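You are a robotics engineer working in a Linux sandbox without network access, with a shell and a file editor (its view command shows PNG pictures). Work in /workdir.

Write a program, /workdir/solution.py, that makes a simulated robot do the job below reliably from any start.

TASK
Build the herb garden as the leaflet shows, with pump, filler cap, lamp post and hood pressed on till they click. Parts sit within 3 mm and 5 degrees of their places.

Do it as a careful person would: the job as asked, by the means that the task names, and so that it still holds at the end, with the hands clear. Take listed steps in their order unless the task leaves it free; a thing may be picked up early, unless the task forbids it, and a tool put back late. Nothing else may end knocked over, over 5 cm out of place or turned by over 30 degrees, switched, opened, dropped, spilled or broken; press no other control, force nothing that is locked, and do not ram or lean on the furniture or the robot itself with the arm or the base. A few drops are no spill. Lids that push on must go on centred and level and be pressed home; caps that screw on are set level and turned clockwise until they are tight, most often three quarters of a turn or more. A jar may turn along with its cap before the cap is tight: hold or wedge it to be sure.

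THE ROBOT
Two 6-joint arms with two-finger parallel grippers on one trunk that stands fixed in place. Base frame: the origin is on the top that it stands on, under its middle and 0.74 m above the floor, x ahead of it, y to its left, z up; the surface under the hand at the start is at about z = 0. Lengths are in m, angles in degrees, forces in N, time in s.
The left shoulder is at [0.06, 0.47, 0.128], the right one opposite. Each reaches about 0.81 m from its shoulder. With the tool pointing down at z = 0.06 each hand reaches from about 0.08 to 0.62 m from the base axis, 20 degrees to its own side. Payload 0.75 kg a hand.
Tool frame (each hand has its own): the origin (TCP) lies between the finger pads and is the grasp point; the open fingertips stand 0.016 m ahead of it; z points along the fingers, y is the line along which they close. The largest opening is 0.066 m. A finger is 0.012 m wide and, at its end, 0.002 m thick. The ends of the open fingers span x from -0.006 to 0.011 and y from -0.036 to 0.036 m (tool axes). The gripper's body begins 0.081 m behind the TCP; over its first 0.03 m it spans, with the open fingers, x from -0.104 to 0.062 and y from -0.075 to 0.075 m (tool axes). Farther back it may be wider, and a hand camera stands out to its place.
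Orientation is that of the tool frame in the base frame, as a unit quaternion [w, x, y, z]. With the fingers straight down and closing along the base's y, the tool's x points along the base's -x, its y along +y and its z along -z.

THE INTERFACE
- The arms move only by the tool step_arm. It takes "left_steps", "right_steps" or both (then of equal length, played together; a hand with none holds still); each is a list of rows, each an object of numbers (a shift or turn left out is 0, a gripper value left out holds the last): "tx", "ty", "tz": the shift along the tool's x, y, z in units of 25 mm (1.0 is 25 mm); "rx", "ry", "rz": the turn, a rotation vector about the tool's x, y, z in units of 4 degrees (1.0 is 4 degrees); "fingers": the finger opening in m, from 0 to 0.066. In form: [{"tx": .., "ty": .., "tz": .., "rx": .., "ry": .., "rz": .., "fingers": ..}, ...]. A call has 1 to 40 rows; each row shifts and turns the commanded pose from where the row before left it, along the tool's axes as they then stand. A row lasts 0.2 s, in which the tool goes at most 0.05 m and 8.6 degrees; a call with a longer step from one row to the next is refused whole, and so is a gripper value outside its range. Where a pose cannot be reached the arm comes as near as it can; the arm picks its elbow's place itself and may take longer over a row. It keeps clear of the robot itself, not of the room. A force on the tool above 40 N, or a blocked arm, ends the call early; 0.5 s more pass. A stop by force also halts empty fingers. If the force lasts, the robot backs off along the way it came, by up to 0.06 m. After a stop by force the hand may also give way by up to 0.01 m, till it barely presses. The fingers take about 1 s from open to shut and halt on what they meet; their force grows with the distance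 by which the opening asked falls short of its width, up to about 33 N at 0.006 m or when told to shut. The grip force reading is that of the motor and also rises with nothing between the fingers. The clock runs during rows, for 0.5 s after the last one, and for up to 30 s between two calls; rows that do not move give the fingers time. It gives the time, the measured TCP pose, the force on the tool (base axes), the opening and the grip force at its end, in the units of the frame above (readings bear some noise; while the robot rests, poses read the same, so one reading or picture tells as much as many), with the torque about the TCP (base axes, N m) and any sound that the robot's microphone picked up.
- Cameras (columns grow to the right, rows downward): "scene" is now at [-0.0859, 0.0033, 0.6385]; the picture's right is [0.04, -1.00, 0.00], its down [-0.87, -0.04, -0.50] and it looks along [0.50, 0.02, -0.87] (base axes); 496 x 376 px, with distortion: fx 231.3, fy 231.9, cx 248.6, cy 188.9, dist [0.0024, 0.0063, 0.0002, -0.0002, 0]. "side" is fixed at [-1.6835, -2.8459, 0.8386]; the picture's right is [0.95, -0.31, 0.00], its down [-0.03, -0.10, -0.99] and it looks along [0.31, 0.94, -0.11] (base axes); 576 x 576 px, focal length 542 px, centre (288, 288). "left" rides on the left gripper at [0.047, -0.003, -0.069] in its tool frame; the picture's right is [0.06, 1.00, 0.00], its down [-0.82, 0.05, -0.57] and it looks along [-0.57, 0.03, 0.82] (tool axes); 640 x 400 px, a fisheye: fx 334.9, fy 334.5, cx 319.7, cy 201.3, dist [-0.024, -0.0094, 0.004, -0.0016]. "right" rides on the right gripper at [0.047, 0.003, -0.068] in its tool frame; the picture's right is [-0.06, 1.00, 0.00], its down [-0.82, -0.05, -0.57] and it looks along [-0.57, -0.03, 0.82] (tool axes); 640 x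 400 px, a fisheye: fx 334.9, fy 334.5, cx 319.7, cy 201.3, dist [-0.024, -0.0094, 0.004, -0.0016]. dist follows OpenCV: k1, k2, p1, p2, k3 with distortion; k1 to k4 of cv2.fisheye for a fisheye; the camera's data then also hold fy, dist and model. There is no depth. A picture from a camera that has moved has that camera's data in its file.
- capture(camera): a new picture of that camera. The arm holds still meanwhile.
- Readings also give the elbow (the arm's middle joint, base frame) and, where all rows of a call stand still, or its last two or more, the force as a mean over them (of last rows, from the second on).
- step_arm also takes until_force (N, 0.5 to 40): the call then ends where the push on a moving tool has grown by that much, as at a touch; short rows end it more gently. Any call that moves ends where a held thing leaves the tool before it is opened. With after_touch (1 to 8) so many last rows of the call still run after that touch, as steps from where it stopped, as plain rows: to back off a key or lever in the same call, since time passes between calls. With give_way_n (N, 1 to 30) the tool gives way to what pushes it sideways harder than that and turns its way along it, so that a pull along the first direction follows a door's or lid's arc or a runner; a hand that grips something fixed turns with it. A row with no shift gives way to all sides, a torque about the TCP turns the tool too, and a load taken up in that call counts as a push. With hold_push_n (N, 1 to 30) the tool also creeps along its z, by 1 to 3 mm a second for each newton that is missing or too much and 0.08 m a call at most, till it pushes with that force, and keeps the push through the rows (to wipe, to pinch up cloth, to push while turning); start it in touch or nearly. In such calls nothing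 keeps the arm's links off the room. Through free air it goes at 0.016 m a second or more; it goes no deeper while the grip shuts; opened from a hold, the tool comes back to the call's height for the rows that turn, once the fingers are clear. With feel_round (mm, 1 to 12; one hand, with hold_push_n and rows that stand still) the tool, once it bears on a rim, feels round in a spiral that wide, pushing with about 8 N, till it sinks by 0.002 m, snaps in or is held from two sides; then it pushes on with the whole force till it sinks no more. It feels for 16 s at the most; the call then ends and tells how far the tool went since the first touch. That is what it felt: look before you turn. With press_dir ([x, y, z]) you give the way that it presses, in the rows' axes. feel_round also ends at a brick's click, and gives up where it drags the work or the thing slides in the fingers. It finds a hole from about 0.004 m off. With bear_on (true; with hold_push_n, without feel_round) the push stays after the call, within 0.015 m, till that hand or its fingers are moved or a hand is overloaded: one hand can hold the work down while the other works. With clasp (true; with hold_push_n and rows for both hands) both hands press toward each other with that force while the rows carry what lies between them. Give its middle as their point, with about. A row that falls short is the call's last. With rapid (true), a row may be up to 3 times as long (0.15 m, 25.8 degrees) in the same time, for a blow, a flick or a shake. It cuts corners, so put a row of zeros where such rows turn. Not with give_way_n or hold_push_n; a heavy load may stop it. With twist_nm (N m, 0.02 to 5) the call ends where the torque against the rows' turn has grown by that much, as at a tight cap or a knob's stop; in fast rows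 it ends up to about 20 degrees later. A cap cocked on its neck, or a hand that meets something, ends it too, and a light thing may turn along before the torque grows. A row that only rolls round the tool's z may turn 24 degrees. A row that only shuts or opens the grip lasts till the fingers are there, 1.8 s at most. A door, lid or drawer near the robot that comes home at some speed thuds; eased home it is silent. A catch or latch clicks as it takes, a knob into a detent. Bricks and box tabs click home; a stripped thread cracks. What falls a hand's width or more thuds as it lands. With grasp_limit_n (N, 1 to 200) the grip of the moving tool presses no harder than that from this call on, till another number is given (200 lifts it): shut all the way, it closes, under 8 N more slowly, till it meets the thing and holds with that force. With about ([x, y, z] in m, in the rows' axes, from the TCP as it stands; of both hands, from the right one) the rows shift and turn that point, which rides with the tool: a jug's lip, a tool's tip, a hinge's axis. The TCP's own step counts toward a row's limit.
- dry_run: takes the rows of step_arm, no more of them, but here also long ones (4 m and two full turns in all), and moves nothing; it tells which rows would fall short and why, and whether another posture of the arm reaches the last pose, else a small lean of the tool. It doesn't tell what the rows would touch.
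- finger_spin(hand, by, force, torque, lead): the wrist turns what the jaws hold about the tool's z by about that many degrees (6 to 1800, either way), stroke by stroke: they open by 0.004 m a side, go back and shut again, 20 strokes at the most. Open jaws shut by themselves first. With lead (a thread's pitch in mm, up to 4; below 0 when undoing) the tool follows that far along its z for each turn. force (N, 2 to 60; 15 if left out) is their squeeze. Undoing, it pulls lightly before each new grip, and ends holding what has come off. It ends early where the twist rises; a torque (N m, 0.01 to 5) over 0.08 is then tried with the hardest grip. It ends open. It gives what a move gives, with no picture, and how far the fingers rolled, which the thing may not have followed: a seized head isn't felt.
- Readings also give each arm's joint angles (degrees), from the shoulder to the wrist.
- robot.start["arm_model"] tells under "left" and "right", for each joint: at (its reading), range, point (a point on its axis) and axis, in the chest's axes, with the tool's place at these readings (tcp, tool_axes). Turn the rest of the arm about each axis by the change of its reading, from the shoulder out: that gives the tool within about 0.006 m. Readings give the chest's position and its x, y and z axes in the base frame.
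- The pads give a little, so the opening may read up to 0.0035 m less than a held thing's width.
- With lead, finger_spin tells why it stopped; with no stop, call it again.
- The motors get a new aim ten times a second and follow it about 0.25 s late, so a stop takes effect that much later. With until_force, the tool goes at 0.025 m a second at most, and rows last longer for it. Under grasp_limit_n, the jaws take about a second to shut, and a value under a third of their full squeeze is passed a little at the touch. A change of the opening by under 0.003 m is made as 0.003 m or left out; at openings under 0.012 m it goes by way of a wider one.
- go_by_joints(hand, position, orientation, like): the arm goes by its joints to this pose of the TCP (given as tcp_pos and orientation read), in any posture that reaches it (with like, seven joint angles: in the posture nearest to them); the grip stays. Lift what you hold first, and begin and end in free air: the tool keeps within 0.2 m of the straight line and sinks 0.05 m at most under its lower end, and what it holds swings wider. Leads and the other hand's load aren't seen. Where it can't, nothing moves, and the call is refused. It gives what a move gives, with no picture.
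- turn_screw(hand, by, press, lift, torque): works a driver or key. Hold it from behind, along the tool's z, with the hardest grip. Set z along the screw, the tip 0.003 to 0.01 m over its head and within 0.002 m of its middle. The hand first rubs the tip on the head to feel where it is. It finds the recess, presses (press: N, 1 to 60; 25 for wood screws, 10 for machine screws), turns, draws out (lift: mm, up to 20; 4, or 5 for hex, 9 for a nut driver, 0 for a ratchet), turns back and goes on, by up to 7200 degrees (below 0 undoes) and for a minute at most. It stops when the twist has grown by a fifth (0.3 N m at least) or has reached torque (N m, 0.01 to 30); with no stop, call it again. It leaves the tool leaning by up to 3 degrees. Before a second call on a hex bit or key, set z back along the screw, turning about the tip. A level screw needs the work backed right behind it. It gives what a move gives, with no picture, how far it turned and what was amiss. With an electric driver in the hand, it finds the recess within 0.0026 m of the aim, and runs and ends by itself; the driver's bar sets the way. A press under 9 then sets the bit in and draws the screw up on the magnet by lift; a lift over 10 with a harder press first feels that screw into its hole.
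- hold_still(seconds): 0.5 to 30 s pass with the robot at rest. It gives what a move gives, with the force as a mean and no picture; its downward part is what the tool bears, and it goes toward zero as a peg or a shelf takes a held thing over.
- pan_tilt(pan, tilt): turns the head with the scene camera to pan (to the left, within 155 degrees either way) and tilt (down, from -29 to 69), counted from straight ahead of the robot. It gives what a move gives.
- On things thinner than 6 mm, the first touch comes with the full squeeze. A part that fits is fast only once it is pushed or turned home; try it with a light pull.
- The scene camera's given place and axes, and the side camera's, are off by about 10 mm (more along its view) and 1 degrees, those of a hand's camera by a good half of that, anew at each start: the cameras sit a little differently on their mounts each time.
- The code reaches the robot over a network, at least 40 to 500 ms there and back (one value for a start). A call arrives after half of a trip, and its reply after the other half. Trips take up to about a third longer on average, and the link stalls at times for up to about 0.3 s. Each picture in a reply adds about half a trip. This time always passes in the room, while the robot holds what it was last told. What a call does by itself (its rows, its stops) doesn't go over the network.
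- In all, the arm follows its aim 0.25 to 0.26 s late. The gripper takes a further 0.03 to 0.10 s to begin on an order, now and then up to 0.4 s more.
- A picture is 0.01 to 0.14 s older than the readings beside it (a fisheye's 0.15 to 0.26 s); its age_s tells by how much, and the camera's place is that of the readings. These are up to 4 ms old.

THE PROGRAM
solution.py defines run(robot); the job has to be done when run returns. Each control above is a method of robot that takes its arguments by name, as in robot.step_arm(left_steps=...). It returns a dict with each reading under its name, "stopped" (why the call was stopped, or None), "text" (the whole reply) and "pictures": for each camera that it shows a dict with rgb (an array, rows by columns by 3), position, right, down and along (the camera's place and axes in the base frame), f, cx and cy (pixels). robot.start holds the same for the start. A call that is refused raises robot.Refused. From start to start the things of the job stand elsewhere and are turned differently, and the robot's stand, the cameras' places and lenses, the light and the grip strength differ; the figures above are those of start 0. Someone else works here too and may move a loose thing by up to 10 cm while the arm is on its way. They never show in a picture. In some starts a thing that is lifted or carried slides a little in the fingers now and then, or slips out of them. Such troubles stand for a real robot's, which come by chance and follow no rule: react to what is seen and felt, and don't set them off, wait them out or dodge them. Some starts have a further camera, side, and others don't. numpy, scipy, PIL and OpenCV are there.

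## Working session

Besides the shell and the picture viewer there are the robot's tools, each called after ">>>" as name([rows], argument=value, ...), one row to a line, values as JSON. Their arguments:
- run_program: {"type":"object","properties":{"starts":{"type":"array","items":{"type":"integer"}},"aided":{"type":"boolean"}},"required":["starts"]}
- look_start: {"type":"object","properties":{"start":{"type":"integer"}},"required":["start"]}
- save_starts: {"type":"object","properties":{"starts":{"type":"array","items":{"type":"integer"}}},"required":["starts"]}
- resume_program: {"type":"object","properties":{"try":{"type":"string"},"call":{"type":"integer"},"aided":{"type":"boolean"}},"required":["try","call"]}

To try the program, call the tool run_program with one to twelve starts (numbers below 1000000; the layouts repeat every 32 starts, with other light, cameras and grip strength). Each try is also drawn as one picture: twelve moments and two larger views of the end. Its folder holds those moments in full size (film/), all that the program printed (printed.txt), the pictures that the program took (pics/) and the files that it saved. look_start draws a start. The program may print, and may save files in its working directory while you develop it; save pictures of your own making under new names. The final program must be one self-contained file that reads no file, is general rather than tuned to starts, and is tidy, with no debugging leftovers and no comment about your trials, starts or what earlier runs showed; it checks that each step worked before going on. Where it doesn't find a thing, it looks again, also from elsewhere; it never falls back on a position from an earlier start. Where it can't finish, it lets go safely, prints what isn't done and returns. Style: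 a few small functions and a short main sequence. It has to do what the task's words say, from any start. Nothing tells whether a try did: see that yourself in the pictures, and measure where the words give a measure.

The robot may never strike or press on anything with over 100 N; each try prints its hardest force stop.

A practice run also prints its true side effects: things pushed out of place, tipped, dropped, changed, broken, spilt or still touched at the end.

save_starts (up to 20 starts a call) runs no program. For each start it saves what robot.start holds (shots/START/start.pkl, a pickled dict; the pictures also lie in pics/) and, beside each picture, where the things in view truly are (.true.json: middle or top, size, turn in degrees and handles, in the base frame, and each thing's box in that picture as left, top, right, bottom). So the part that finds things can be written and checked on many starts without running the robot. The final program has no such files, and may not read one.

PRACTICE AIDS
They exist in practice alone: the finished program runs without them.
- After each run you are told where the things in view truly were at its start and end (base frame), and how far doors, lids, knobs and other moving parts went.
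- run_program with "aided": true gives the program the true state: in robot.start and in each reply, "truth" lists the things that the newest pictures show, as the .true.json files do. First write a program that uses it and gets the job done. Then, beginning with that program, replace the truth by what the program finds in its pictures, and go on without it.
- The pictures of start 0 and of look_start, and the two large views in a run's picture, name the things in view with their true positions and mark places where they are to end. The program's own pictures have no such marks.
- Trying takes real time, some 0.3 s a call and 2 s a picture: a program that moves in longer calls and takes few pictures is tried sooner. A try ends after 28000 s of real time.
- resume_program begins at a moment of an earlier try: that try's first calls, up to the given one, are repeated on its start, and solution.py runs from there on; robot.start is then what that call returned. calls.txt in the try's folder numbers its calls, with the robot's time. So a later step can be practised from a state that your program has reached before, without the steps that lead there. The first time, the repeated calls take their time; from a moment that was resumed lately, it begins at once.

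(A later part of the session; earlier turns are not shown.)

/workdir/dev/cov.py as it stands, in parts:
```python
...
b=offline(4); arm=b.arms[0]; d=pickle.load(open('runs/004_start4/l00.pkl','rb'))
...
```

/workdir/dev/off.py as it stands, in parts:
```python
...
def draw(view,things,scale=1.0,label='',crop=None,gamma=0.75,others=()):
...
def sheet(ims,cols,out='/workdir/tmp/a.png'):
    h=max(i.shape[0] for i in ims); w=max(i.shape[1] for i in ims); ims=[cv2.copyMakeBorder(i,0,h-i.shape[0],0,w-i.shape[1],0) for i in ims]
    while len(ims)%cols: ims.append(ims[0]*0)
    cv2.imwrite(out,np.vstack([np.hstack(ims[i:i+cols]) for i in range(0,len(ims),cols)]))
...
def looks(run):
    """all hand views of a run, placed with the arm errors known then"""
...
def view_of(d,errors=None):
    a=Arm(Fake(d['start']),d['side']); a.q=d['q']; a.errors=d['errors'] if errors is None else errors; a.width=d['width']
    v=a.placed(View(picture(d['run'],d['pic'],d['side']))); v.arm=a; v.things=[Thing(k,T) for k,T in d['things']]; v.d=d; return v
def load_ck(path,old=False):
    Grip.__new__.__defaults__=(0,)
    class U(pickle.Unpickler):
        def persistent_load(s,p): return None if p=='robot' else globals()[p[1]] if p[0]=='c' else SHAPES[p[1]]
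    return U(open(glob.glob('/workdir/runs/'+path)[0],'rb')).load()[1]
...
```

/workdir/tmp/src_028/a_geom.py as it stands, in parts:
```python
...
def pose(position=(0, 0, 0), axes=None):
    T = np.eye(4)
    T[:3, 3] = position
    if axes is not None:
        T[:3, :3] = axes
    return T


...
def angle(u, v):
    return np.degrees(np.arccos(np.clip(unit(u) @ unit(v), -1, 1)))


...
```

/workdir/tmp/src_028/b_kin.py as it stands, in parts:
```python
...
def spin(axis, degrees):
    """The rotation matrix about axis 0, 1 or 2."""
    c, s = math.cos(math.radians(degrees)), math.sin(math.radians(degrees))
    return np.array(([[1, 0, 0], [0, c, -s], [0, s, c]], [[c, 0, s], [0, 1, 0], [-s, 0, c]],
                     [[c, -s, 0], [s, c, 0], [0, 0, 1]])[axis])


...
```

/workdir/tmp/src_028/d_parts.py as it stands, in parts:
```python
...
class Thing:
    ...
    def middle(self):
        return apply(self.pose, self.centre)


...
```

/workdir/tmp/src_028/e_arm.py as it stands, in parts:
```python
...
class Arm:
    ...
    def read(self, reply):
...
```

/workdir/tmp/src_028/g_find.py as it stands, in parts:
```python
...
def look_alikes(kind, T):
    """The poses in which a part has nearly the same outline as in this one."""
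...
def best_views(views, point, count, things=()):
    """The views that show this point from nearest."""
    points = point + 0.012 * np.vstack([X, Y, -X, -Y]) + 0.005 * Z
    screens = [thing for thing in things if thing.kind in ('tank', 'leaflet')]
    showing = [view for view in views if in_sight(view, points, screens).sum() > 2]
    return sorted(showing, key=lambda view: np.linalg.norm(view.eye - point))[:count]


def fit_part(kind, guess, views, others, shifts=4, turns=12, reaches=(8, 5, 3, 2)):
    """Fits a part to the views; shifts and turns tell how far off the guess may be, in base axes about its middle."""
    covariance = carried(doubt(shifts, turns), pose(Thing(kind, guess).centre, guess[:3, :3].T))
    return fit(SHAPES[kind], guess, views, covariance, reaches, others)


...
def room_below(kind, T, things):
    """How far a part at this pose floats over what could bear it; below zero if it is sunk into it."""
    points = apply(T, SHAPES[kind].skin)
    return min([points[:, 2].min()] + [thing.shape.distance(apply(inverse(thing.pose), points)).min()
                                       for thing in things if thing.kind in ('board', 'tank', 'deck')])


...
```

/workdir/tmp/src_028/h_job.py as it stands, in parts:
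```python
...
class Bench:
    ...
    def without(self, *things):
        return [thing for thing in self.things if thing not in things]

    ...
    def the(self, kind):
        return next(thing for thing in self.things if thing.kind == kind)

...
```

View /workdir/runs/029_start188/film.png

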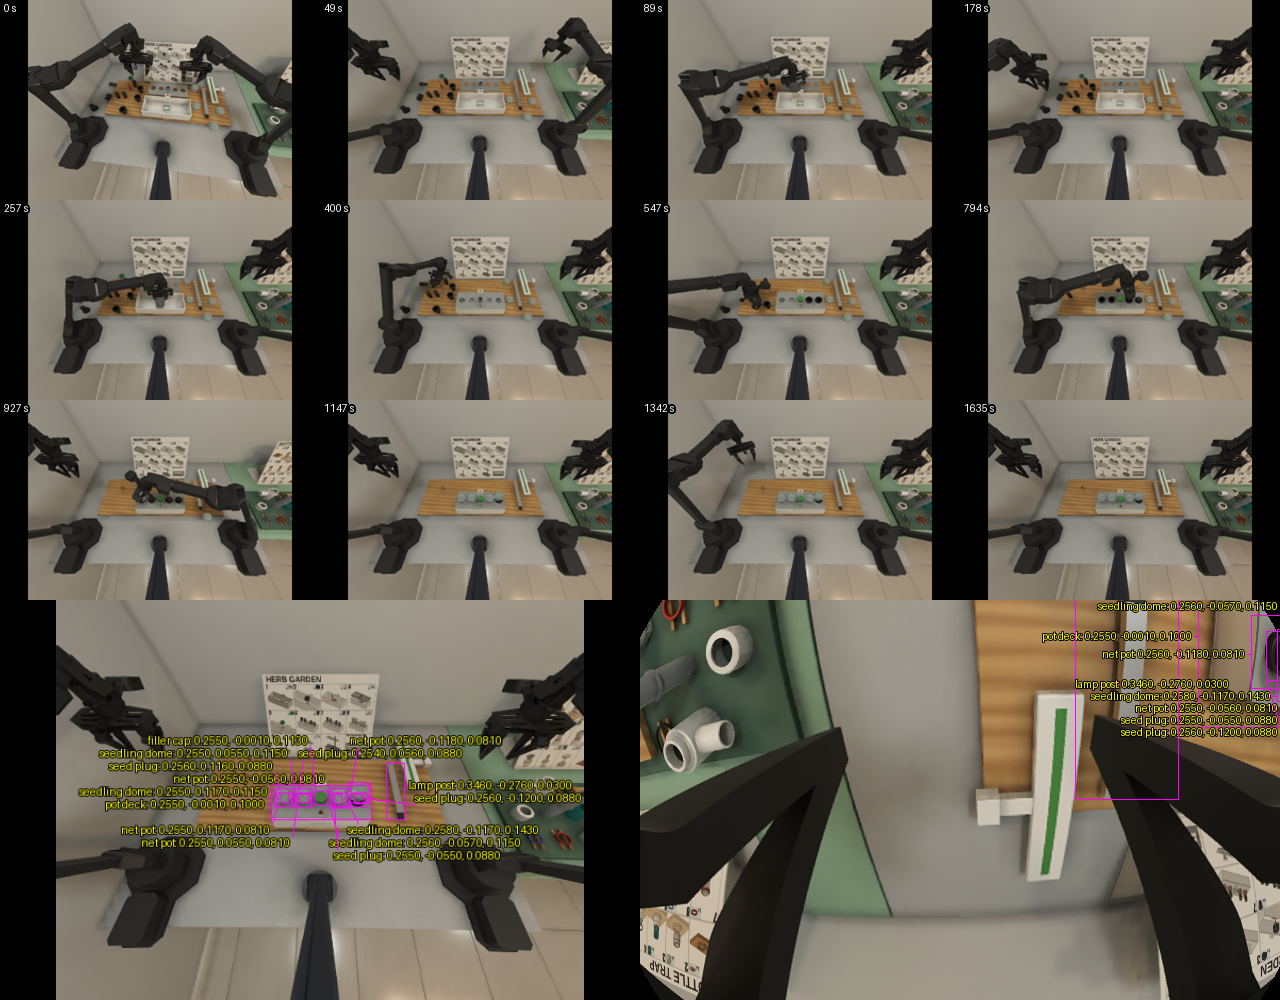

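```bash
cd /workdir; cat > dev/z12.py <<'EOF'
exec(open('/workdir/dev/off.py').read())
L=looks('029_start188'); ims=[]
for n in sorted(L):
    if 585<=n<=616:
        d=L[n]; v=view_of(d); domes=[t for t in v.things if t.kind=='dome']
        print(n,d['side'],d['load'],[(t['centre'],t['tilt'],t['yaw']) for t in d['truth'] if t['name']=='seedling dome' and (t['centre'][2]>.12 or t['centre'][2]<.1)],[(t.middle*1000,angle(t.pose[:3,2],Z)) for t in domes][-1:])
        ims.append(draw(v,[t for t in domes if abs(t.middle[2]-.115)>.005],0.8,str(n)))
sheet(ims[:9],3)
EOF
python dev/z12.py; grep -n "=====" runs/029_start188/log.txt | grep dome; grep -n "part dome" runs/029_start188/log.txt; sed -n 110,302p src/f_plan.py
```

```text
585 right None [([0.401, -0.478, 0.026], 90, -131.0)] [(array([241.29, 119.96, 114.68]), np.float64(0.3581196206808459))]
587 right None [([0.401, -0.478, 0.026], 90, -131.0)] [(array([241.29, 119.96, 114.68]), np.float64(0.3581196206808459))]
595 right dome [([0.258, -0.119, 0.141], 178, 130.0)] [(array([241.29, 119.96, 114.68]), np.float64(0.3581196206808459))]
599 right dome [([0.258, -0.119, 0.135], 179, 130.0)] [(array([240.92, 119.52, 114.7 ]), np.float64(0.35550909284317495))]
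608 right dome [([0.257, -0.118, 0.189], 179, 128.0)] [(array([240.7 , 119.33, 114.88]), np.float64(0.3508254238299248))]
613 right None [([0.258, -0.117, 0.143], 126, 118.0)] [(array([240.7 , 119.33, 114.88]), np.float64(0.3508254238299248))]
615 right None [([0.258, -0.117, 0.143], 126, 118.0)] [(array([240.7 , 119.33, 114.88]), np.float64(0.3508254238299248))]
341: 492  898.4 ===== dome 118 drop 0.0 from [ 286.49 -205.86   35.7 ] tilt 0.31 right 1.57 leans 24.04 24.01
359: 520  948.2 ===== dome 56 drop 0.0 from [ 456.56 -207.44   35.67] tilt 0.97 right 1.3 leans 12.96 11.97
378: 550  995.5 ===== dome -56 drop 0.0 from [ 270.98 -365.03   35.1 ] tilt 0.13 right 1.21 leans 0.13 0.05
396: 568 1028.6 ===== rest dome from [ 158.4  -304.9    21.68] tilt 161.11 right 2.37 tilt 90.0 [ 390.32 -482.85   27.5 ] leans 26.13 45.0
405: 585 1065.4 ===== dome -118 drop 0.0 from [ 379.59 -468.45   25.76] tilt 90.29 right 2.67 leans 27.29 62.98
37:  69  151.2    part dome [ 270.98 -365.03   35.1 ] tilt 0 yaw -7
38:  69  151.2    part dome [ 456.56 -207.44   35.67] tilt 1 yaw -137
39:  69  151.2    part dome [ 158.4  -304.9    21.68] tilt 161 yaw 62
40:  69  151.2    part dome [ 286.49 -205.86   35.7 ] tilt 0 yaw -3
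            if room_at(arm, q, things, arm.width) < needed:
                return False
        return True

    for wanted, tries in ((0.022, 0), (0.012, 150), (0.005, 300), (0.002, 300)):
        way = link_up([[[end]] + [[end, q] for q in exits(arm, end) if clear(end, q)] for end, _ in ends], clear, tries)
        if way:
            return [q for a, b in zip(way, way[1:]) for q in np.linspace(a, b, 9)[1:]], wanted
    raise Trouble('there is no free way for the %s arm' % arm.side)


def viewpoint(arm, target, distance, things, near, earlier=(), apart=25):
    """Joint angles, as close to near as may be, from which the camera sees the target between the open fingers."""
    offset = shift(distance * 0.375 - 0.047, 0, 0.068 - distance * 0.927)
    options = []
    for tilt in (0, 15, 30, 45, 60):
        for bearing in range(0, 360, 30 if tilt else 360):
            leaning = pose(target) @ turn(Z, bearing) @ turn(Y, tilt) @ turn(Z, -bearing)
            for roll in range(0, 360, 30):
                T = leaning @ turn(Z, roll) @ DOWN @ offset
                q = arm.joints_for(T)
                sight = target - (T @ arm.drawn_mount)[:3, 3]
                if strain(q) < 2 and angle(sight, -Z) < 62 and all(angle(sight, target - view.eye) > apart for view in earlier):
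                    options.append((np.linalg.norm((q - near) * [1.5, 1.5, 1, 1, 1, 0.5]), q, sight))
    for _, q, sight in sorted(options, key=lambda option: option[0]):
        line = target - np.linspace(0.3, 1, 12)[:, None] * sight
        if room_at(arm, q, things, OPEN) > 0.015 and all(
                thing.shape.distance(apply(inverse(thing.pose), line)).min() > 0.008 for thing in things):
            return q
    return None


# ---------------------------------------------------------------- grasps

ROUND = tuple(range(0, 360, 15))
Grip = namedtuple('Grip', 'pose width opening cost')
Plan = namedtuple('Plan', 'cost arm grip goal')


def grips(height, width, leans, bearings=(0,), cost=0.0, rolls=(0,), past=4, slack=12, at=(0, 0)):
    """Grasps with the fingertips just past a point of the part, leaning about the line of closing."""
    point, tips = pose(np.array([*at, height]) / 1000), pose(past / 1000 * Z - TIP)
    return [Grip(point @ turn(Z, bearing) @ turn(Y, lean) @ DOWN @ turn(Z, roll) @ tips, width / 1000,
                 min(OPEN, (width + slack) / 1000), cost) for bearing in bearings for lean in leans for roll in rolls]


def both_ways(*leans):
    return sorted({sign * lean for lean in leans for sign in (1, -1)})


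ANY_LEAN = both_ways(0, 12, 24, 36, 45, 54, 63, 75, 90, 105, 120, 135, 150, 165) + [180]
# For a plug that lies in a tight corner: shallow grasps, and those from end to end.
LAST_RESORTS = (grips(27, 26, both_ways(63, 75, 90, 105, 120), (0, 7.5), 2.5, past=-1, slack=8)
                + [grip for past in (4, -1, -5) for grip in grips(29, 58, [90], [0], 3 - past / 4, (90, -90), past)])
Handling = namedtuple('Handling', 'grips alike force rests')

# For each kind: its grasps, the turns about its upright that leave it looking the same, the grip force,
# and the tilts at which it can be set down.
HANDLING = {
    'pump': Handling(grips(21, 40, ANY_LEAN) + grips(12, 40, ANY_LEAN, cost=0.5) + grips(19, 30, ANY_LEAN, [90], 0.3),
                     (0, 180), 200, (0, 90)),
    'float': Handling(grips(78, 6, ANY_LEAN) + grips(24, 18, ANY_LEAN, cost=1), ROUND, 200, (0, 90)),
    'deck': Handling(grips(24, 32, both_ways(0, 15, 22, 30, 38), ROUND), (0,), 200, (0,)),
    'cap': Handling(grips(9.5, 39, ANY_LEAN) + grips(4.5, 39, ANY_LEAN, cost=0.5), ROUND, 200, (0, 90)),
    'pot': Handling(grips(47, 47, ANY_LEAN) + grips(20, 33, ANY_LEAN, cost=1), ROUND, 15, (0, 78)),
    'plug': Handling(grips(50, 28.4, ANY_LEAN) + grips(30, 26, ANY_LEAN, cost=1) + LAST_RESORTS, ROUND, 6, (0, 87)),
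    'dome': Handling(grips(19, 54, ANY_LEAN), ROUND, 10, (0, 90)),
    'post': Handling(grips(140, 24, (55, 62, 70)) + grips(140, 24, (55, 62, 70), cost=1, past=1)
                     + grips(140, 14, (55, 62, 70), [90]), (0, 180), 200, (90,)),
    'hood': Handling([grip for side in (1, -1) for grip in grips(8, 50, (26, 32, 38, 44), [90 * side], at=(-76, 23 * side))],
                     (0,), 200, (0,)),
}
# Grasps that serve only to move a long part to where it can be taken properly.
MAKESHIFTS = {
    'float': [grip for height in (10, 28, 45, 60) for grip in grips(height, 18 if height < 35 else 6, ANY_LEAN, cost=1, slack=8)],
    'post': [grip for height in range(50, 231, 30) for width, bearing in ((24, 0), (14, 90))
             for grip in grips(height, width, both_ways(*range(45, 136, 15)), [bearing], 1 + abs(height - 140) / 30, past=1)],
    'hood': grips(9, 24, both_ways(0, 15), (0, 180), 1, at=(-32, 0)) + [
        grip for y in both_ways(35, 70) for grip in grips(9, 50, both_ways(0, 15, 30, 45), (90, 270), abs(y) / 30, at=(-76, y))],
}
HOVER = 0.04


def reach_cost(arm, T, width, things, rise, limit):
    """How awkward it is to bring the open hand straight down to this pose; infinite if it cannot be done."""
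    path = [arm.joints_for(T)]
    cost = strain(path[0])
    if cost < limit:
        path += [arm.joints_for(shift(z=height) @ T) for height in (0.015, rise)]
        cost = max(strain(q) for q in path)
    least = AMPLE
    for q in path:
        if cost + 0.006 / least >= limit:
            return np.inf
        least = min(least, room_at(arm, q, things, width, loaded=False))
        if least < 0.0012:
            return np.inf
    return cost + 0.006 / least


def cheapest_reach(arm, poses, grip, things, rise, limit, tried=()):
    """Of these poses of a part, the cost and index of the one at which the grip is most easily made.

    Poses of the tool that were tried in vain count as harder."""
    best, tools = (limit, None), np.array(poses) @ grip.pose
    slopes = 8 * tools[:, 2, 1] ** 2 + 1.5 * (1 + tools[:, 2, 2])
    for T in tried:
        slopes += 1.5 * (np.abs((tools - T) * [1, 1, 1, 20]).max((1, 2)) < 0.3)
    usable = np.flatnonzero((tools[:, 2, 2] < -0.2) & (slopes < min(limit, 5)))
    for _, index in sorted((strain(arm.joints_for(tools[k])) + slopes[k], k) for k in usable)[:16]:
        cost = slopes[index] + reach_cost(arm, tools[index], grip.opening, things, rise, best[0] - slopes[index])
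        if cost < best[0]:
            best = cost, index
    return best


def ways_to_take(arms, part, things, makeshifts=()):
    """The grasps that can be made on the part as it lies, easiest first."""
    handling, ways = HANDLING[part.kind], []
    turned = np.array([turn(Z, degrees) for degrees in handling.alike])
    for arm in arms:
        for grip in [*handling.grips, *makeshifts]:
            cost, index = cheapest_reach(arm, part.pose @ turned, grip, things, HOVER, 10, part.tried)
            if index is not None:
                ways.append(Plan(grip.cost + cost, arm, grip._replace(pose=turned[index] @ grip.pose), None))
    return sorted(ways, key=lambda way: way.cost)


def plan_move(ways, goals, things, rise=HOVER):
    """Of these ways to take a part, the easiest that brings it to one of the goal poses, or None."""
    best = Plan(16, None, None, None)
    for way in ways:
        cost, index = cheapest_reach(way.arm, goals, way.grip, things, rise, best.cost - way.cost)
        if index is not None:
            best = way._replace(cost=way.cost + cost, goal=goals[index])
    return best if best.arm else None


def free_spots(arm, radius, things):
    """Places on the board or the bench, handy for this arm, with the most room round them."""
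    board = next(thing for thing in things if thing.kind == 'board')
    spots = np.array([(x, y * arm.outward, 0) for x in np.arange(0.12, 0.62, 0.015) for y in np.arange(0.2, 0.54, 0.015)])
    outside = (np.abs(apply(inverse(board.pose), spots)) - board.shape.skin.max(0))[:, :2].max(1)
    spots[:, 2] = BOARD_TOP * (outside < 0)
    room = np.min([thing.shape.distance(apply(inverse(thing.pose), spots + height * Z)) - radius - hand
                   for height, hand in ((0.005, 0), (0.03, 0), (0.2, 0.07))
                   for thing in things if thing is not board and thing.middle[2] > 0], 0)
    costs = 0.02 / np.clip(room, 1e-4, 0.07) + 5 * np.abs(np.linalg.norm((spots - arm.shoulder)[:, :2], axis=1) - 0.39)
    costs[(np.abs(outside) < radius + 0.004) | (room < 0.008)] = np.inf
    chosen = []
    while len(chosen) < 5 and costs.min() < np.inf:
        chosen.append(spots[np.argmin(costs)])
        costs[np.linalg.norm(spots - chosen[-1], axis=1) < 0.05] = np.inf
    return chosen


def resting_poses(part, spot, tilt, yaws):
    """The poses in which the part lies on a spot with its top tilted so far towards these bearings."""
    rolls = [0] if tilt % 180 == 0 else range(0, 360, 90) if part.kind == 'pump' else HANDLING[part.kind].alike
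    poses = []
    for roll in rolls:
        lying = turn(Y, tilt) @ turn(Z, roll) @ pose(-part.centre)
        lying = shift(z=0.0005 - apply(lying, part.shape.skin)[:, 2].min()) @ lying
        poses += [pose(spot) @ turn(Z, yaw) @ lying for yaw in yaws]
    return poses


def plans_to_rest(ways, part, things, tilt, yaws=ROUND):
    """Plans that set the part down in the open, tilted so far towards these bearings from the shoulder's."""
    for arm in dict.fromkeys(way.arm for way in ways):
        for spot in free_spots(arm, min(part.radius, 0.06), things):
            goals = resting_poses(part, spot, tilt, np.add(yaws, heading(arm.shoulder - spot)))
            if part.radius > 0.06:
                goals = [T for T in goals if gap(part.shape, shift(z=0.01) @ T, things) > 0.008]
            plan = goals and plan_move([way for way in ways if way.arm is arm], goals, things)
            if plan:
                yield plan


def plan_rest(ways, part, things, goals):
    """A plan to set the part down so that it can go on to a goal, or at least be stood up; else to get it out."""
    tilts, others = HANDLING[part.kind].rests, []
    sectors = (-20, -40), (20, 40), (-60, -80), (60, 80), (100, 120, 140), (-100, -120, -140), (-160, 160, 180)
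    for tilt in tilts:
        for yaws in sectors if tilt or len(tilts) == 1 else [ROUND]:
            for plan in plans_to_rest(ways, part, things, tilt, yaws):
                after = ways_to_take([plan.arm], Thing(part.kind, plan.goal), things)
                if (not goals or plan_move(after, goals, things)
                        or tilt != tilts[0] and any(plans_to_rest(after, part, things, 0))):
                    return plan
                others.append(plan)
    others += plans_to_rest(ways, part, things, 180) if part.pose[2, 2] < -0.7 else []
    return next((plan for plan in others if np.linalg.norm((plan.goal - part.pose)[:3, 3]) > 0.05), None)
```

View /workdir/tmp/a.png

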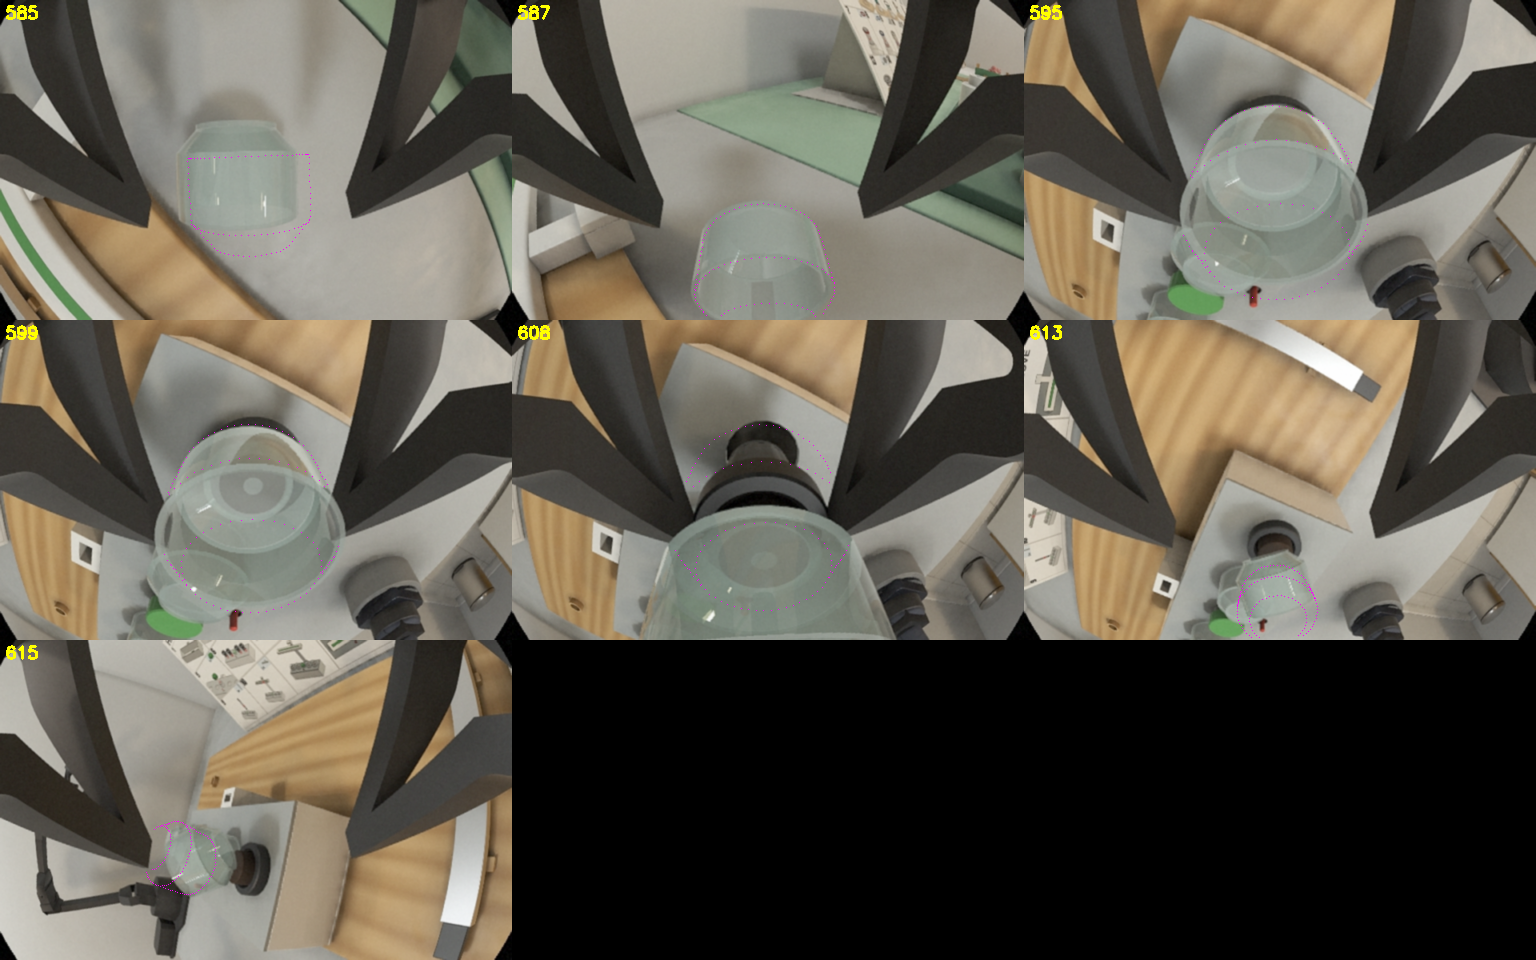

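```bash
cd /workdir; cat src/g_find.py; sed -n 396,405p runs/029_start188/log.txt | cut -c1-200; grep "cand dome" runs/029_start188/log.txt | head -12
```

```text
# ---------------------------------------------------------------- finding things

DARK, GREEN, RED, PALE = 1, 2, 3, 4
CELL = 0.004


def white_of(views):
    """The colour that this camera gives to grey."""
    pixels = np.vstack([view.image[::4, ::4][view.clear[::4, ::4] > 0] for view in views])
    level = pixels.mean(1)
    pixels = pixels[(level > np.median(level)) & (np.ptp(pixels, axis=1) < 0.25 * level) & (pixels.max(1) < 245)]
    return np.median(pixels / pixels.mean(1, keepdims=True), 0).astype(np.float32)


def tints_of(view, white):
    """Marks the pixels that have the colour of a part."""
    r, g, b = cv2.split(cv2.blur(view.image, (3, 3)) / white)
    top = np.maximum(np.maximum(r, g), b) + 1
    level = np.percentile(top[::4, ::4][view.clear[::4, ::4] > 0], 60)
    tints = np.zeros(top.shape, np.uint8)
    tints[(g - b) - 1.2 * (r - g) > 0.06 * top] = PALE
    tints[top < level * (0.6 - 0.45 * np.maximum(r - b, 0) / top)] = DARK
    tints[g - np.maximum(r, b) > 0.18 * top + 4] = GREEN
    tints[r - np.maximum(g, b) > 0.45 * top + 8] = RED
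    return tints


def agreement(points, views, screens=()):
    """For each tint and point, how well the views agree that the point has this tint."""
    votes = np.zeros((5, len(points)), np.float32)
    for view in views:
        near = np.flatnonzero(np.linalg.norm(points - view.eye, axis=1) < 0.5)
        uv = view.project(points[near])
        tint, seen = sample(view.tints, uv, cv2.INTER_NEAREST), view.shows(uv)
        plain = np.flatnonzero(seen & (tint == 0))
        for screen in screens:
            back = inverse(screen.pose)
            seen[plain] &= ~screen.shape.hides(apply(back, view.eye), apply(back, points[near[plain]]))
        votes[tint[seen], near[seen]] += 1
    return votes / (votes + votes[0] + 0.6)


class Hull:
    """The cells of space that look like a part from all sides, apart from those of the known things."""

    def __init__(self, views, things, low, high):
        self.low = np.array(low) - 16 * CELL
        size = ((np.array(high) - self.low) / (2 * CELL)).astype(int) + 8
        coarse = np.indices(size - 16).reshape(3, -1).T + 8
        likely = np.zeros(size, bool)
        likely[tuple(coarse.T)] = agreement(self.low + (2 * coarse + 0.5) * CELL, views)[1:].max(0) > 0.5
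        self.cells = np.argwhere(likely.repeat(2, 0).repeat(2, 1).repeat(2, 2))
        self.size = 2 * size
        self.values = np.ones((5, len(self.cells)))
        for thing in things:
            self.clear(thing, 0.012 if thing.kind in ('fixed', 'leaflet') else 0.0 if thing.kind == 'board' else 0.005)
        screens = [thing for thing in things if thing.kind in ('tank', 'board')]
        self.values = np.clip(3 * agreement(self.points, views, screens) - 1.6, 0, 1)
        self.keep(self.values[1:].max(0) > 0)

    @property
    def points(self):
        return self.low + self.cells * CELL

    def keep(self, chosen):
        self.cells, self.values = self.cells[chosen], self.values[:, chosen]

    def clear(self, thing, margin):
        self.keep(thing.shape.distance(apply(inverse(thing.pose), self.points)) > margin)

    def lump(self, tint):
        """The middle of the thickest lump of a tint and how full the space round it is."""
        grid = np.zeros(self.size, np.float32)
        grid[tuple(self.cells.T)] = self.values[tint]
        fullness = gaussian_filter(grid, 2.5, truncate=2.5)[tuple(self.cells.T)] * (self.values[tint] > 0.3)
        return (self.points[np.argmax(fullness)], fullness.max()) if len(fullness) else (np.zeros(3), 0.0)

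    def placings(self, kind, spot):
        """The poses of a part near this spot in which it best fills the hull, each with its score."""
        tint, probes, turns = template(kind)
        origin = np.round((spot - self.low) / CELL).astype(int) - 24
        local = self.cells - origin
        inside = ((local >= 0) & (local < 49)).all(1)
        grid = np.zeros((49, 49, 49), np.float32)
        grid[tuple(local[inside].T)] = self.values[tint, inside]
        centres = np.argwhere(grid > 0.3)
        centres = centres[np.linalg.norm(centres - 24, axis=1) < 5.5]
        strides, flat = np.array([49 * 49, 49, 1]), grid.ravel()
        best = []
        for R, offsets in zip(turns, probes):
            values = flat[(centres @ strides)[:, None] + offsets @ strides]
            scores = values[:, :PROBES].mean(1) - 0.7 * values[:, PROBES:].mean(1)
            best.append((scores.max(), pose(self.low + (origin + centres[scores.argmax()]) * CELL, R)))
        best.sort(key=lambda item: -item[0])
        return [(score, T @ pose(-Thing(kind, T).centre)) for score, T in best[:40]]


PROBES = 80
TINTS = {'pot': DARK, 'plug': DARK, 'pump': DARK, 'cap': GREEN, 'float': RED, 'dome': PALE}


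@lru_cache(None)
def template(kind):
    """A part's tint, and for many turns of it the cells that lie within it and just outside it."""
    part = Thing(kind, np.eye(4))
    points = np.random.default_rng(0).uniform(-1, 1, (60000, 3)) * (part.radius + 0.007)
    depth = part.shape.distance(points + part.centre)
    points = np.vstack([points[depth < -0.001][:PROBES], points[(depth > 0.003) & (depth < 0.007)][:PROBES]])
    turns = [(turn(Z, bearing) @ turn(X, tilt) @ turn(Z, roll))[:3, :3] for tilt in range(0, 181, 18)
             for bearing in np.linspace(0, 360, 1 + int(22 * math.sin(math.radians(tilt))), endpoint=False)
             for roll in (range(0, 180, 22) if kind == 'pump' else [0])]
    return TINTS[kind], [np.round(points @ R.T / CELL).astype(int) for R in turns], turns


def merit(found):
    return (found.share - 0.3) * found.count


def look_alikes(kind, T):
    """The poses in which a part has nearly the same outline as in this one."""
    if kind == 'pump':
        centre, turns = 0.017 * Z, Rotation.create_group('O').as_matrix()
        turns = [R for R in turns if R[:, 1].sum() > 0]
    else:
        centre, turns = 0.015 * Z if kind == 'dome' else Thing(kind, T).centre, [np.eye(3), spin(0, 180)]
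    return [T @ pose(centre, R) @ pose(-centre) for R in turns]


def best_views(views, point, count, things=()):
    """The views that show this point from nearest."""
    points = point + 0.012 * np.vstack([X, Y, -X, -Y]) + 0.005 * Z
    screens = [thing for thing in things if thing.kind in ('tank', 'leaflet')]
    showing = [view for view in views if in_sight(view, points, screens).sum() > 2]
    return sorted(showing, key=lambda view: np.linalg.norm(view.eye - point))[:count]


def fit_part(kind, guess, views, others, shifts=4, turns=12, reaches=(8, 5, 3, 2)):
    """Fits a part to the views; shifts and turns tell how far off the guess may be, in base axes about its middle."""
    covariance = carried(doubt(shifts, turns), pose(Thing(kind, guess).centre, guess[:3, :3].T))
    return fit(SHAPES[kind], guess, views, covariance, reaches, others)


# Parts with the same outline either way round: the turn between the two ways, the face with a hollow, and rings across that.
HOLLOWS = {'cap': (shift(z=0.014) @ turn(X, 180), -Z, [circle(radius, 0) for radius in (4, 9, 13, 16)]),
           'deck': (turn(Z, 180), Z, [circle(radius, 12, -43) for radius in (1, 4, 8, 11)])}


def right_way_round(kind, T, views, others):
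    """This pose of a part, or the one with the same outline if that has the hollow where the views show it."""
    if kind not in HOLLOWS:
        return T
    over, face, rings = HOLLOWS[kind]

    def hollowness(T):
        points = apply(T, rings)
        shades = [np.log(1 + sample(view.image, view.project(points))) for view in views
                  if angle(view.eye - points[0, 0], T[:3, :3] @ face) < 63
                  and in_sight(view, np.vstack(points), [Thing(kind, T), *others]).all()]
        return sum(min(np.abs(np.diff(shade, axis=0)).mean() - 0.08, 0.08) for shade in shades)

    return max(T, T @ over, key=hollowness)


def levelled(T, z):
    return shift(T[0, 3], T[1, 3], z) @ turn(Z, heading(T[:3, 0]))


def search(kind, groups, views, others=(), blur=5, keep=8, tilt=0.5):
    """The fits of a large, flat thing, best first, out of groups of poses that each share one turn."""
    shape, maps, starts = SHAPES[kind], [view.edge_maps(blur) for view in views], []
    for poses in groups:
        back = inverse(np.mean(poses, 0))
        support, shown = sum((np.array(edge_support(view, edge_map, shape.seen_from(apply(back, view.eye)), poses))
                              for view, edge_map in zip(views, maps)), np.zeros((2, len(poses))))
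        score = support / (shown + 0.3)
        starts += [(score[k], poses[k]) for k in np.argsort(-score)[:2]]
    starts.sort(key=lambda start: -start[0])
    reaches = blur, blur // 2 + 2, 3, 2, 2
    fits = [fit_part(kind, T, views, others, (10, 10, 3), (tilt, tilt, 4), reaches) for _, T in starts[:keep]]
    return sorted(fits, key=lambda found: -found.share * found.count ** 0.3)


def level_poses(xs, ys, z, yaws):
    places = np.array([shift(x, y, z) for x in xs for y in ys])
    return [places @ turn(Z, yaw) for yaw in yaws]


def room_below(kind, T, things):
    """How far a part at this pose floats over what could bear it; below zero if it is sunk into it."""
    points = apply(T, SHAPES[kind].skin)
    return min([points[:, 2].min()] + [thing.shape.distance(apply(inverse(thing.pose), points)).min()
                                       for thing in things if thing.kind in ('board', 'tank', 'deck')])


def dropped(kind, poses, things):
    """The poses let down onto what would bear the part, leaving out those with nothing close below them."""
    falls = ((shift(z=-drop) @ T for drop in np.arange(-0.012, 0.026, 0.002)) for T in poses)
    landed = (next((T for T in fall if room_below(kind, T, things) < 0), None) for fall in falls)
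    return [T for T in landed if T is not None]


def at_rest(kind, T):
    """The poses in which a part would stand, or lie along its present bearing, with its middle where it is."""
    part, bearing = Thing(kind, T), heading(T[:3, 2])
    if kind == 'pump':
        turns = [turn(Z, yaw) for yaw in range(0, 180, 20)]
    else:
        turns = [turn(Z, bearing + back) @ turn(Y, tilt) for back, tilt in zip((0, 180), (0, 180))]
        turns += [turn(Z, bearing + back) @ turn(Y, HANDLING[kind].rests[-1]) for back in (0, 180)]
    return [pose(part.middle) @ R @ pose(-part.centre) for R in turns]


def overlaps(part, things):
    return any(np.linalg.norm(thing.middle - part.middle) < 0.015 for thing in things
               if thing.kind == part.kind or thing.kind in TINTS and thing.middle[2] < 0.06)


def best_fit(kind, guesses, views, others, reach):
    """The best fit of a part from these guesses, and from the poses that look like the best of them."""
    def worth(found):
        return merit(found) - 1e5 * max(0, -0.003 - room_below(kind, found.pose, others))

    found = max((fit_part(kind, T, views, others, reaches=(reach, 7, 5, 3)) for T in guesses), key=worth)
    if found.share < 0.25:
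        return found
    guesses = look_alikes(kind, found.pose) + dropped(kind, at_rest(kind, found.pose)[:4 * (kind != 'pump')], others)
    found = max((fit_part(kind, T, views, others, 3, 8, (6, 4, 3, 2)) for T in guesses), key=worth)
    return fit_part(kind, right_way_round(kind, found.pose, views, others), views, others, 2, 5, (3, 2))


def part_at(hull, spot, kinds, views, things):
    """The part of one of these kinds that the lump at this spot turns out to be, or None."""
    placings = {kind: hull.placings(kind, spot) for kind in kinds}
    shapely = max(found[0][0] for found in placings.values())
    views, best = best_views(views, spot, 5, things), (None, Fit(None, None, 0, 0))
    for tried, reach in ((slice(3), 9), (slice(3, 40, 2), 14)):
        for kind, found in placings.items():
            guesses = dropped(kind, [T for _, T in found[tried]] + at_rest(kind, found[0][1]), things)
            if found[0][0] > max(0.15, shapely - 0.3) and guesses:
                fitted = best_fit(kind, guesses, views, things, reach)
                best = max(best, (kind, fitted), key=lambda item: merit(item[1]))
                note('cand', kind, reach, spot * 1000, found[0][0], fitted.share, fitted.count, angle(fitted.pose[:3, 2], Z))
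        if best[1].share > 0.68 or shapely < 0.65:
            break
    part = best[1].share > 0.5 and Thing(best[0], best[1].pose)
    return part if part and not overlaps(part, things) else None


def dark_spots(views, things, low, high, heights):
    """The places where something small and dark lies flat, apart from the known things; the plainest first."""
    xs, ys, spots = np.arange(low[0], high[0], CELL), np.arange(low[1], high[1], CELL), []
    for z in heights:
        grid = np.stack(np.meshgrid(xs, ys, z), -1).reshape(-1, 3)
        dark = agreement(grid, views)[DARK].reshape(len(ys), len(xs))
        plain = gaussian_filter(dark, 1.5) - gaussian_filter(dark, 5)
        peaks = ((plain == maximum_filter(plain, 9)) & (plain > 0.1)).ravel()
        spots += [(value, spot) for value, spot in zip(plain.ravel()[peaks], grid[peaks]) if all(
            thing.shape.distance(apply(inverse(thing.pose), spot)) > (thing.kind != 'board') * 0.008 for thing in things)]
    return [spot for _, spot in sorted(spots, key=lambda item: -item[0])]


def post_in(views, things, low, high):
    """The post, lying or else leaning, found by its black tenon, or None."""
    lying, leaning = ((0.01, 0.03), (86, 90, 94), [0]), ((0.01, 0.03, 0.07, 0.11, 0.14), range(54, 127, 4), [0, 90])
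    for heights, tilts, rolls in (lying, leaning):
        for spot in dark_spots(views, things, low, high, heights)[:12]:
            groups = [[pose(spot - 0.002 * Z) @ turn(Z, yaw) @ turn(Y, tilt) @ turn(Z, roll) @ shift(z=-0.0125) for tilt in tilts]
                      for yaw in range(0, 360, 3) for roll in rolls]
            found = search('post', groups, best_views(views, spot, 4, things), things, 15, 3, 2)[0]
            found = fit_part('post', found.pose, best_views(views, Thing('post', found.pose).middle, 8, things), things)
            note('post?', spot * 1000, found.share, found.count)
            if found.share > 0.55 and found.count > 400:
                return Thing('post', found.pose)
    return None


def hood_in(hull, views, things):
    """The hood, found by its long green stripe, or None."""
    points = hull.points[hull.values[GREEN] > 0.3]
    if len(points) < 30:
        return None
    pairs = points[np.random.default_rng(0).integers(len(points), size=(300, 2))]
    lines = [points[np.linalg.norm(np.cross(points - a, unit(b - a)), axis=1) < 0.01] for a, b in pairs if (a != b).any()]
    stripe = max(lines, key=lambda line: len(np.unique(np.round(np.linalg.norm(line - line[0], axis=1) / 0.01))))
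    along = np.linalg.svd(stripe - stripe.mean(0), full_matrices=False)[2][0]
    spans = (stripe - stripe.mean(0)) @ along
    middle = stripe.mean(0) + along * (spans.min() + spans.max()) / 2
    places = [middle - drop * Z + slide * along for drop in (0, 0.006, 0.012) for slide in (-0.01, 0, 0.01)]
    for tilts in (range(-20, 21, 5), range(-100, 101, 5)):
        groups = [[frame(place, Z - along[2] * along, way * along) @ turn(Y, tilt) @ shift(0.076, 0, -0.015) for place in places]
                  for way in (1, -1) for tilt in tilts]
        found = search('hood', groups, best_views(views, middle, 4, things), things, 11, 4, 3)[0]
        found = fit_part('hood', found.pose, best_views(views, middle, 8, things), things, 3, 3)
        if found.share > 0.45:
            return Thing('hood', found.pose)
    return None


def parts_in(views, things, wanted, low, high):
    """Those of the wanted parts (a list of kinds) that the views show within this box of space."""
    hull, wanted, known = Hull(views, things, low, high), list(wanted), list(things)

    def accept(part):
        if part:
            known.append(part)
            wanted.remove(part.kind)
            hull.clear(part, 0.009)

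    if 'hood' in wanted:
        accept(hood_in(hull, views, known))
    for tint in (RED, GREEN, PALE, DARK):
        for _ in range(60):
            kinds = [kind for kind in TINTS if TINTS[kind] == tint and kind in wanted]
            spot, fullness = hull.lump(tint)
            if fullness < 0.15 or not kinds:
                break
            part = part_at(hull, spot, kinds, views, known)
            accept(part)
            hull.keep(np.linalg.norm(hull.points - spot, axis=1) > (0.01 if part else 0.028))
    if 'post' in wanted:
        accept(post_in(views, known, low, high))
    return known[len(things):]


def deck_in(views, things, low, high):
    """The deck within this box of space, lying level or else leaning on the tank, in a list; empty if it is not there."""
    low, high = np.maximum(low, (0.1, -0.3, 0)), np.minimum(high, (0.6, 0.3, 1))
    xs, ys = np.arange(low[0], high[0], 0.012), np.arange(low[1], high[1], 0.012)
    near = best_views(views, np.r_[(low + high)[:2] / 2, 0.1], 3)
    if not (near and len(xs) and len(ys)):
        return []
    heights = np.arange(0.03, 0.11, 0.012)
    places = np.array([shift(x, y, z) for x in xs for y in ys if abs(y) < 0.13 for z in heights] or [shift()])
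    leaning = (places @ turn(Z, yaw) @ turn(Y, tilt) for yaw in range(-16, 17, 4) for tilt in range(-70, 71, 7))
    for groups, tilt in ((level_poses(xs, ys, BOARD_TOP, range(-88, 92, 4)), 0.5), (leaning, 4)):
        found = search('deck', groups, near, things, 17, 6, tilt)[0]
        found = fit_part('deck', found.pose, best_views(views, Thing('deck', found.pose).middle, 6, things), things, 3, 2)
        note('deck?', found.share, found.count, mm(found.pose))
        if found.share > 0.55:
            return [Thing('deck', right_way_round('deck', found.pose, views, things))]
    return []
 568 1028.6 ===== rest dome from [ 158.4  -304.9    21.68] tilt 161.11 right 2.37 tilt 90.0 [ 390.32 -482.85   27.5 ] leans 26.13 45.0
 570 1035.4 see dome 0.61 97 [ 1.34 -0.07 -0.25]
 573 1040.5 lower 11.4 [-0.48 -0.1  11.23] [0.5 0.3 1.7] None
 574 1042.1 lower 0.0 [-0.86  0.17 -0.2 ] [0.2 0.1 1.8] None
 575 1044.1 gripped 52.2 54.0 [-1.32 -0.22 -0.59]
 579 1056.1 load dome 0.62 120 [ 0.55 -0.29  4.29  0.41  8.81  0.8 ]
 581 1060.3 lower 9.94 [ 0.11 -0.61 10.17] [0.6 0.7 1. ] None
 582 1061.9 lower 0.0 [ 0.24 -0.49 -0.63] [ 0.5 -0.1  0.6] None
 585 1065.4 see dome 0.58 112 [ 4.83  1.92 -0.57]
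 585 1065.4 ===== dome -118 drop 0.0 from [ 379.59 -468.45   25.76] tilt 90.29 right 2.67 leans 27.29 62.98
  69  151.2 cand dome 9 [ 272. -364.   40.] 0.83 0.95 603 0.13
  69  151.2 cand dome 9 [ 456. -208.   40.] 0.83 0.89 602 0.97
  69  151.2 cand dome 9 [ 156. -304.   32.] 0.81 0.68 589 161.11
  69  151.2 cand dome 9 [ 288. -208.   40.] 0.79 0.91 622 0.31
 623 1134.0 cand dome 9 [ 244.46 -106.32  140.  ] 0.78 0.33 577 167.76
 623 1134.0 cand dome 14 [ 244.46 -106.32  140.  ] 0.78 0.33 604 167.47
 623 1134.0 cand dome 9 [224.46   9.68 136.  ] 0.53 0.37 330 3.07
 623 1134.0 cand dome 9 [220.46 -82.32 136.  ] 0.31 0.2 609 92.91
 623 1134.0 cand dome 9 [252.46 -26.32  68.  ] 0.27 0.0 0 180.0
 623 1134.0 cand dome 9 [224.46 -30.32 144.  ] 0.28 0.31 391 174.55
 623 1134.0 cand dome 9 [264.46 -86.32 120.  ] 0.24 0.22 574 163.47
 623 1134.0 cand dome 9 [312.46 -38.32  40.  ] 0.27 0.0 0 126.0
```

```bash
cd /workdir; cat > dev/z13.py <<'EOF'
exec(open('/workdir/dev/off.py').read())
L=looks('029_start188'); b=load_ck('029_start188/ck_s-1.pkl')
print([t for t in L[min(L)]['truth'] if t['name']=='seedling dome'])
err={a.side:a.errors for a in b.arms}
views=[view_of(d,err[d['side']]) for n,d in L.items() if n<=69]
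part=[t for t in b.things if t.kind=='dome' and t.pose[2,2]<0][0]; others=b.without(part)
near=best_views(views,part.middle,5,others)
print('board',b.the('board').pose[:3,3],b.the('tank').pose[:3,3])
for T in look_alikes('dome',part.pose)+[part.pose@pose(h*Z,spin(0,180))@pose(-h*Z) for h in(.014,.017,.02,.023)]:
  for reaches in((6,4,3,2),(12,8,5,3,2)):
    f=fit_part('dome',T,near,others,3,8,reaches); print(f.share,f.count,angle(f.pose[:3,2],Z),Thing('dome',f.pose).middle*1000,room_below('dome',f.pose,others))
sheet([draw(v,[part],1.5,'',240) for v in near]+[draw(v,[Thing('dome',f.pose)],1.5,'',240) for v in near],5)
EOF
python dev/z13.py
```

```text
[{'name': 'seedling dome', 'centre': [0.169, -0.307, 0.03], 'size': [0.054, 0.054, 0.04], 'yaw': 177.0, 'tilt': 27, 'foot_top_z': [-0.001, 0.06]}, {'name': 'seedling dome', 'centre': [0.283, -0.367, 0.036], 'size': [0.054, 0.054, 0.04], 'yaw': 50.0, 'tilt': 0, 'foot_top_z': [0.016, 0.056]}, {'name': 'seedling dome', 'centre': [0.299, -0.209, 0.036], 'size': [0.054, 0.054, 0.04], 'yaw': -93.0, 'tilt': 0, 'foot_top_z': [0.016, 0.056]}, {'name': 'seedling dome', 'centre': [0.469, -0.211, 0.036], 'size': [0.054, 0.054, 0.04], 'yaw': -90.0, 'tilt': 0, 'foot_top_z': [0.016, 0.056]}]
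board [0.33 0.   0.  ] [0.24 0.   0.02]
0.7007042253521126 568 160.16281156118097 [ 158.22 -305.43   20.17] -0.0074585400335966875
0.6902654867256637 565 159.82329129596064 [ 158.29 -305.51   20.03] -0.007458175326022644
0.7628032345013477 742 25.415888885582465 [ 155.78 -304.96   28.72] -0.0009261178014656618
0.7916666666666666 744 26.392563159954026 [ 156.18 -304.81   28.92] -0.0009670853733429203
0.746971736204576 743 24.612778321356647 [ 155.42 -305.14   28.58] -0.0008359962269321765
0.7827260458839406 741 26.23545401095013 [ 156.13 -304.8    28.91] -0.0009433828923510156
0.7916102841677943 739 26.633172840154163 [ 156.28 -304.83   28.92] -0.001056764866253189
0.7908232118758435 741 26.715150911122464 [ 156.3  -304.83   28.92] -0.001081021230035768
0.7876344086021505 744 26.443917973713443 [ 156.21 -304.73   28.89] -0.0010138922923381508
0.7973333333333333 750 26.851490742894836 [ 156.36 -304.83   28.91] -0.0010899481929799813
0.30917874396135264 621 12.164582397915838 [ 158.88 -305.8    17.82] -0.007395776152516395
0.47763347763347763 693 8.416766815986675 [ 157.48 -304.8    28.87] -0.007491581282204155
```

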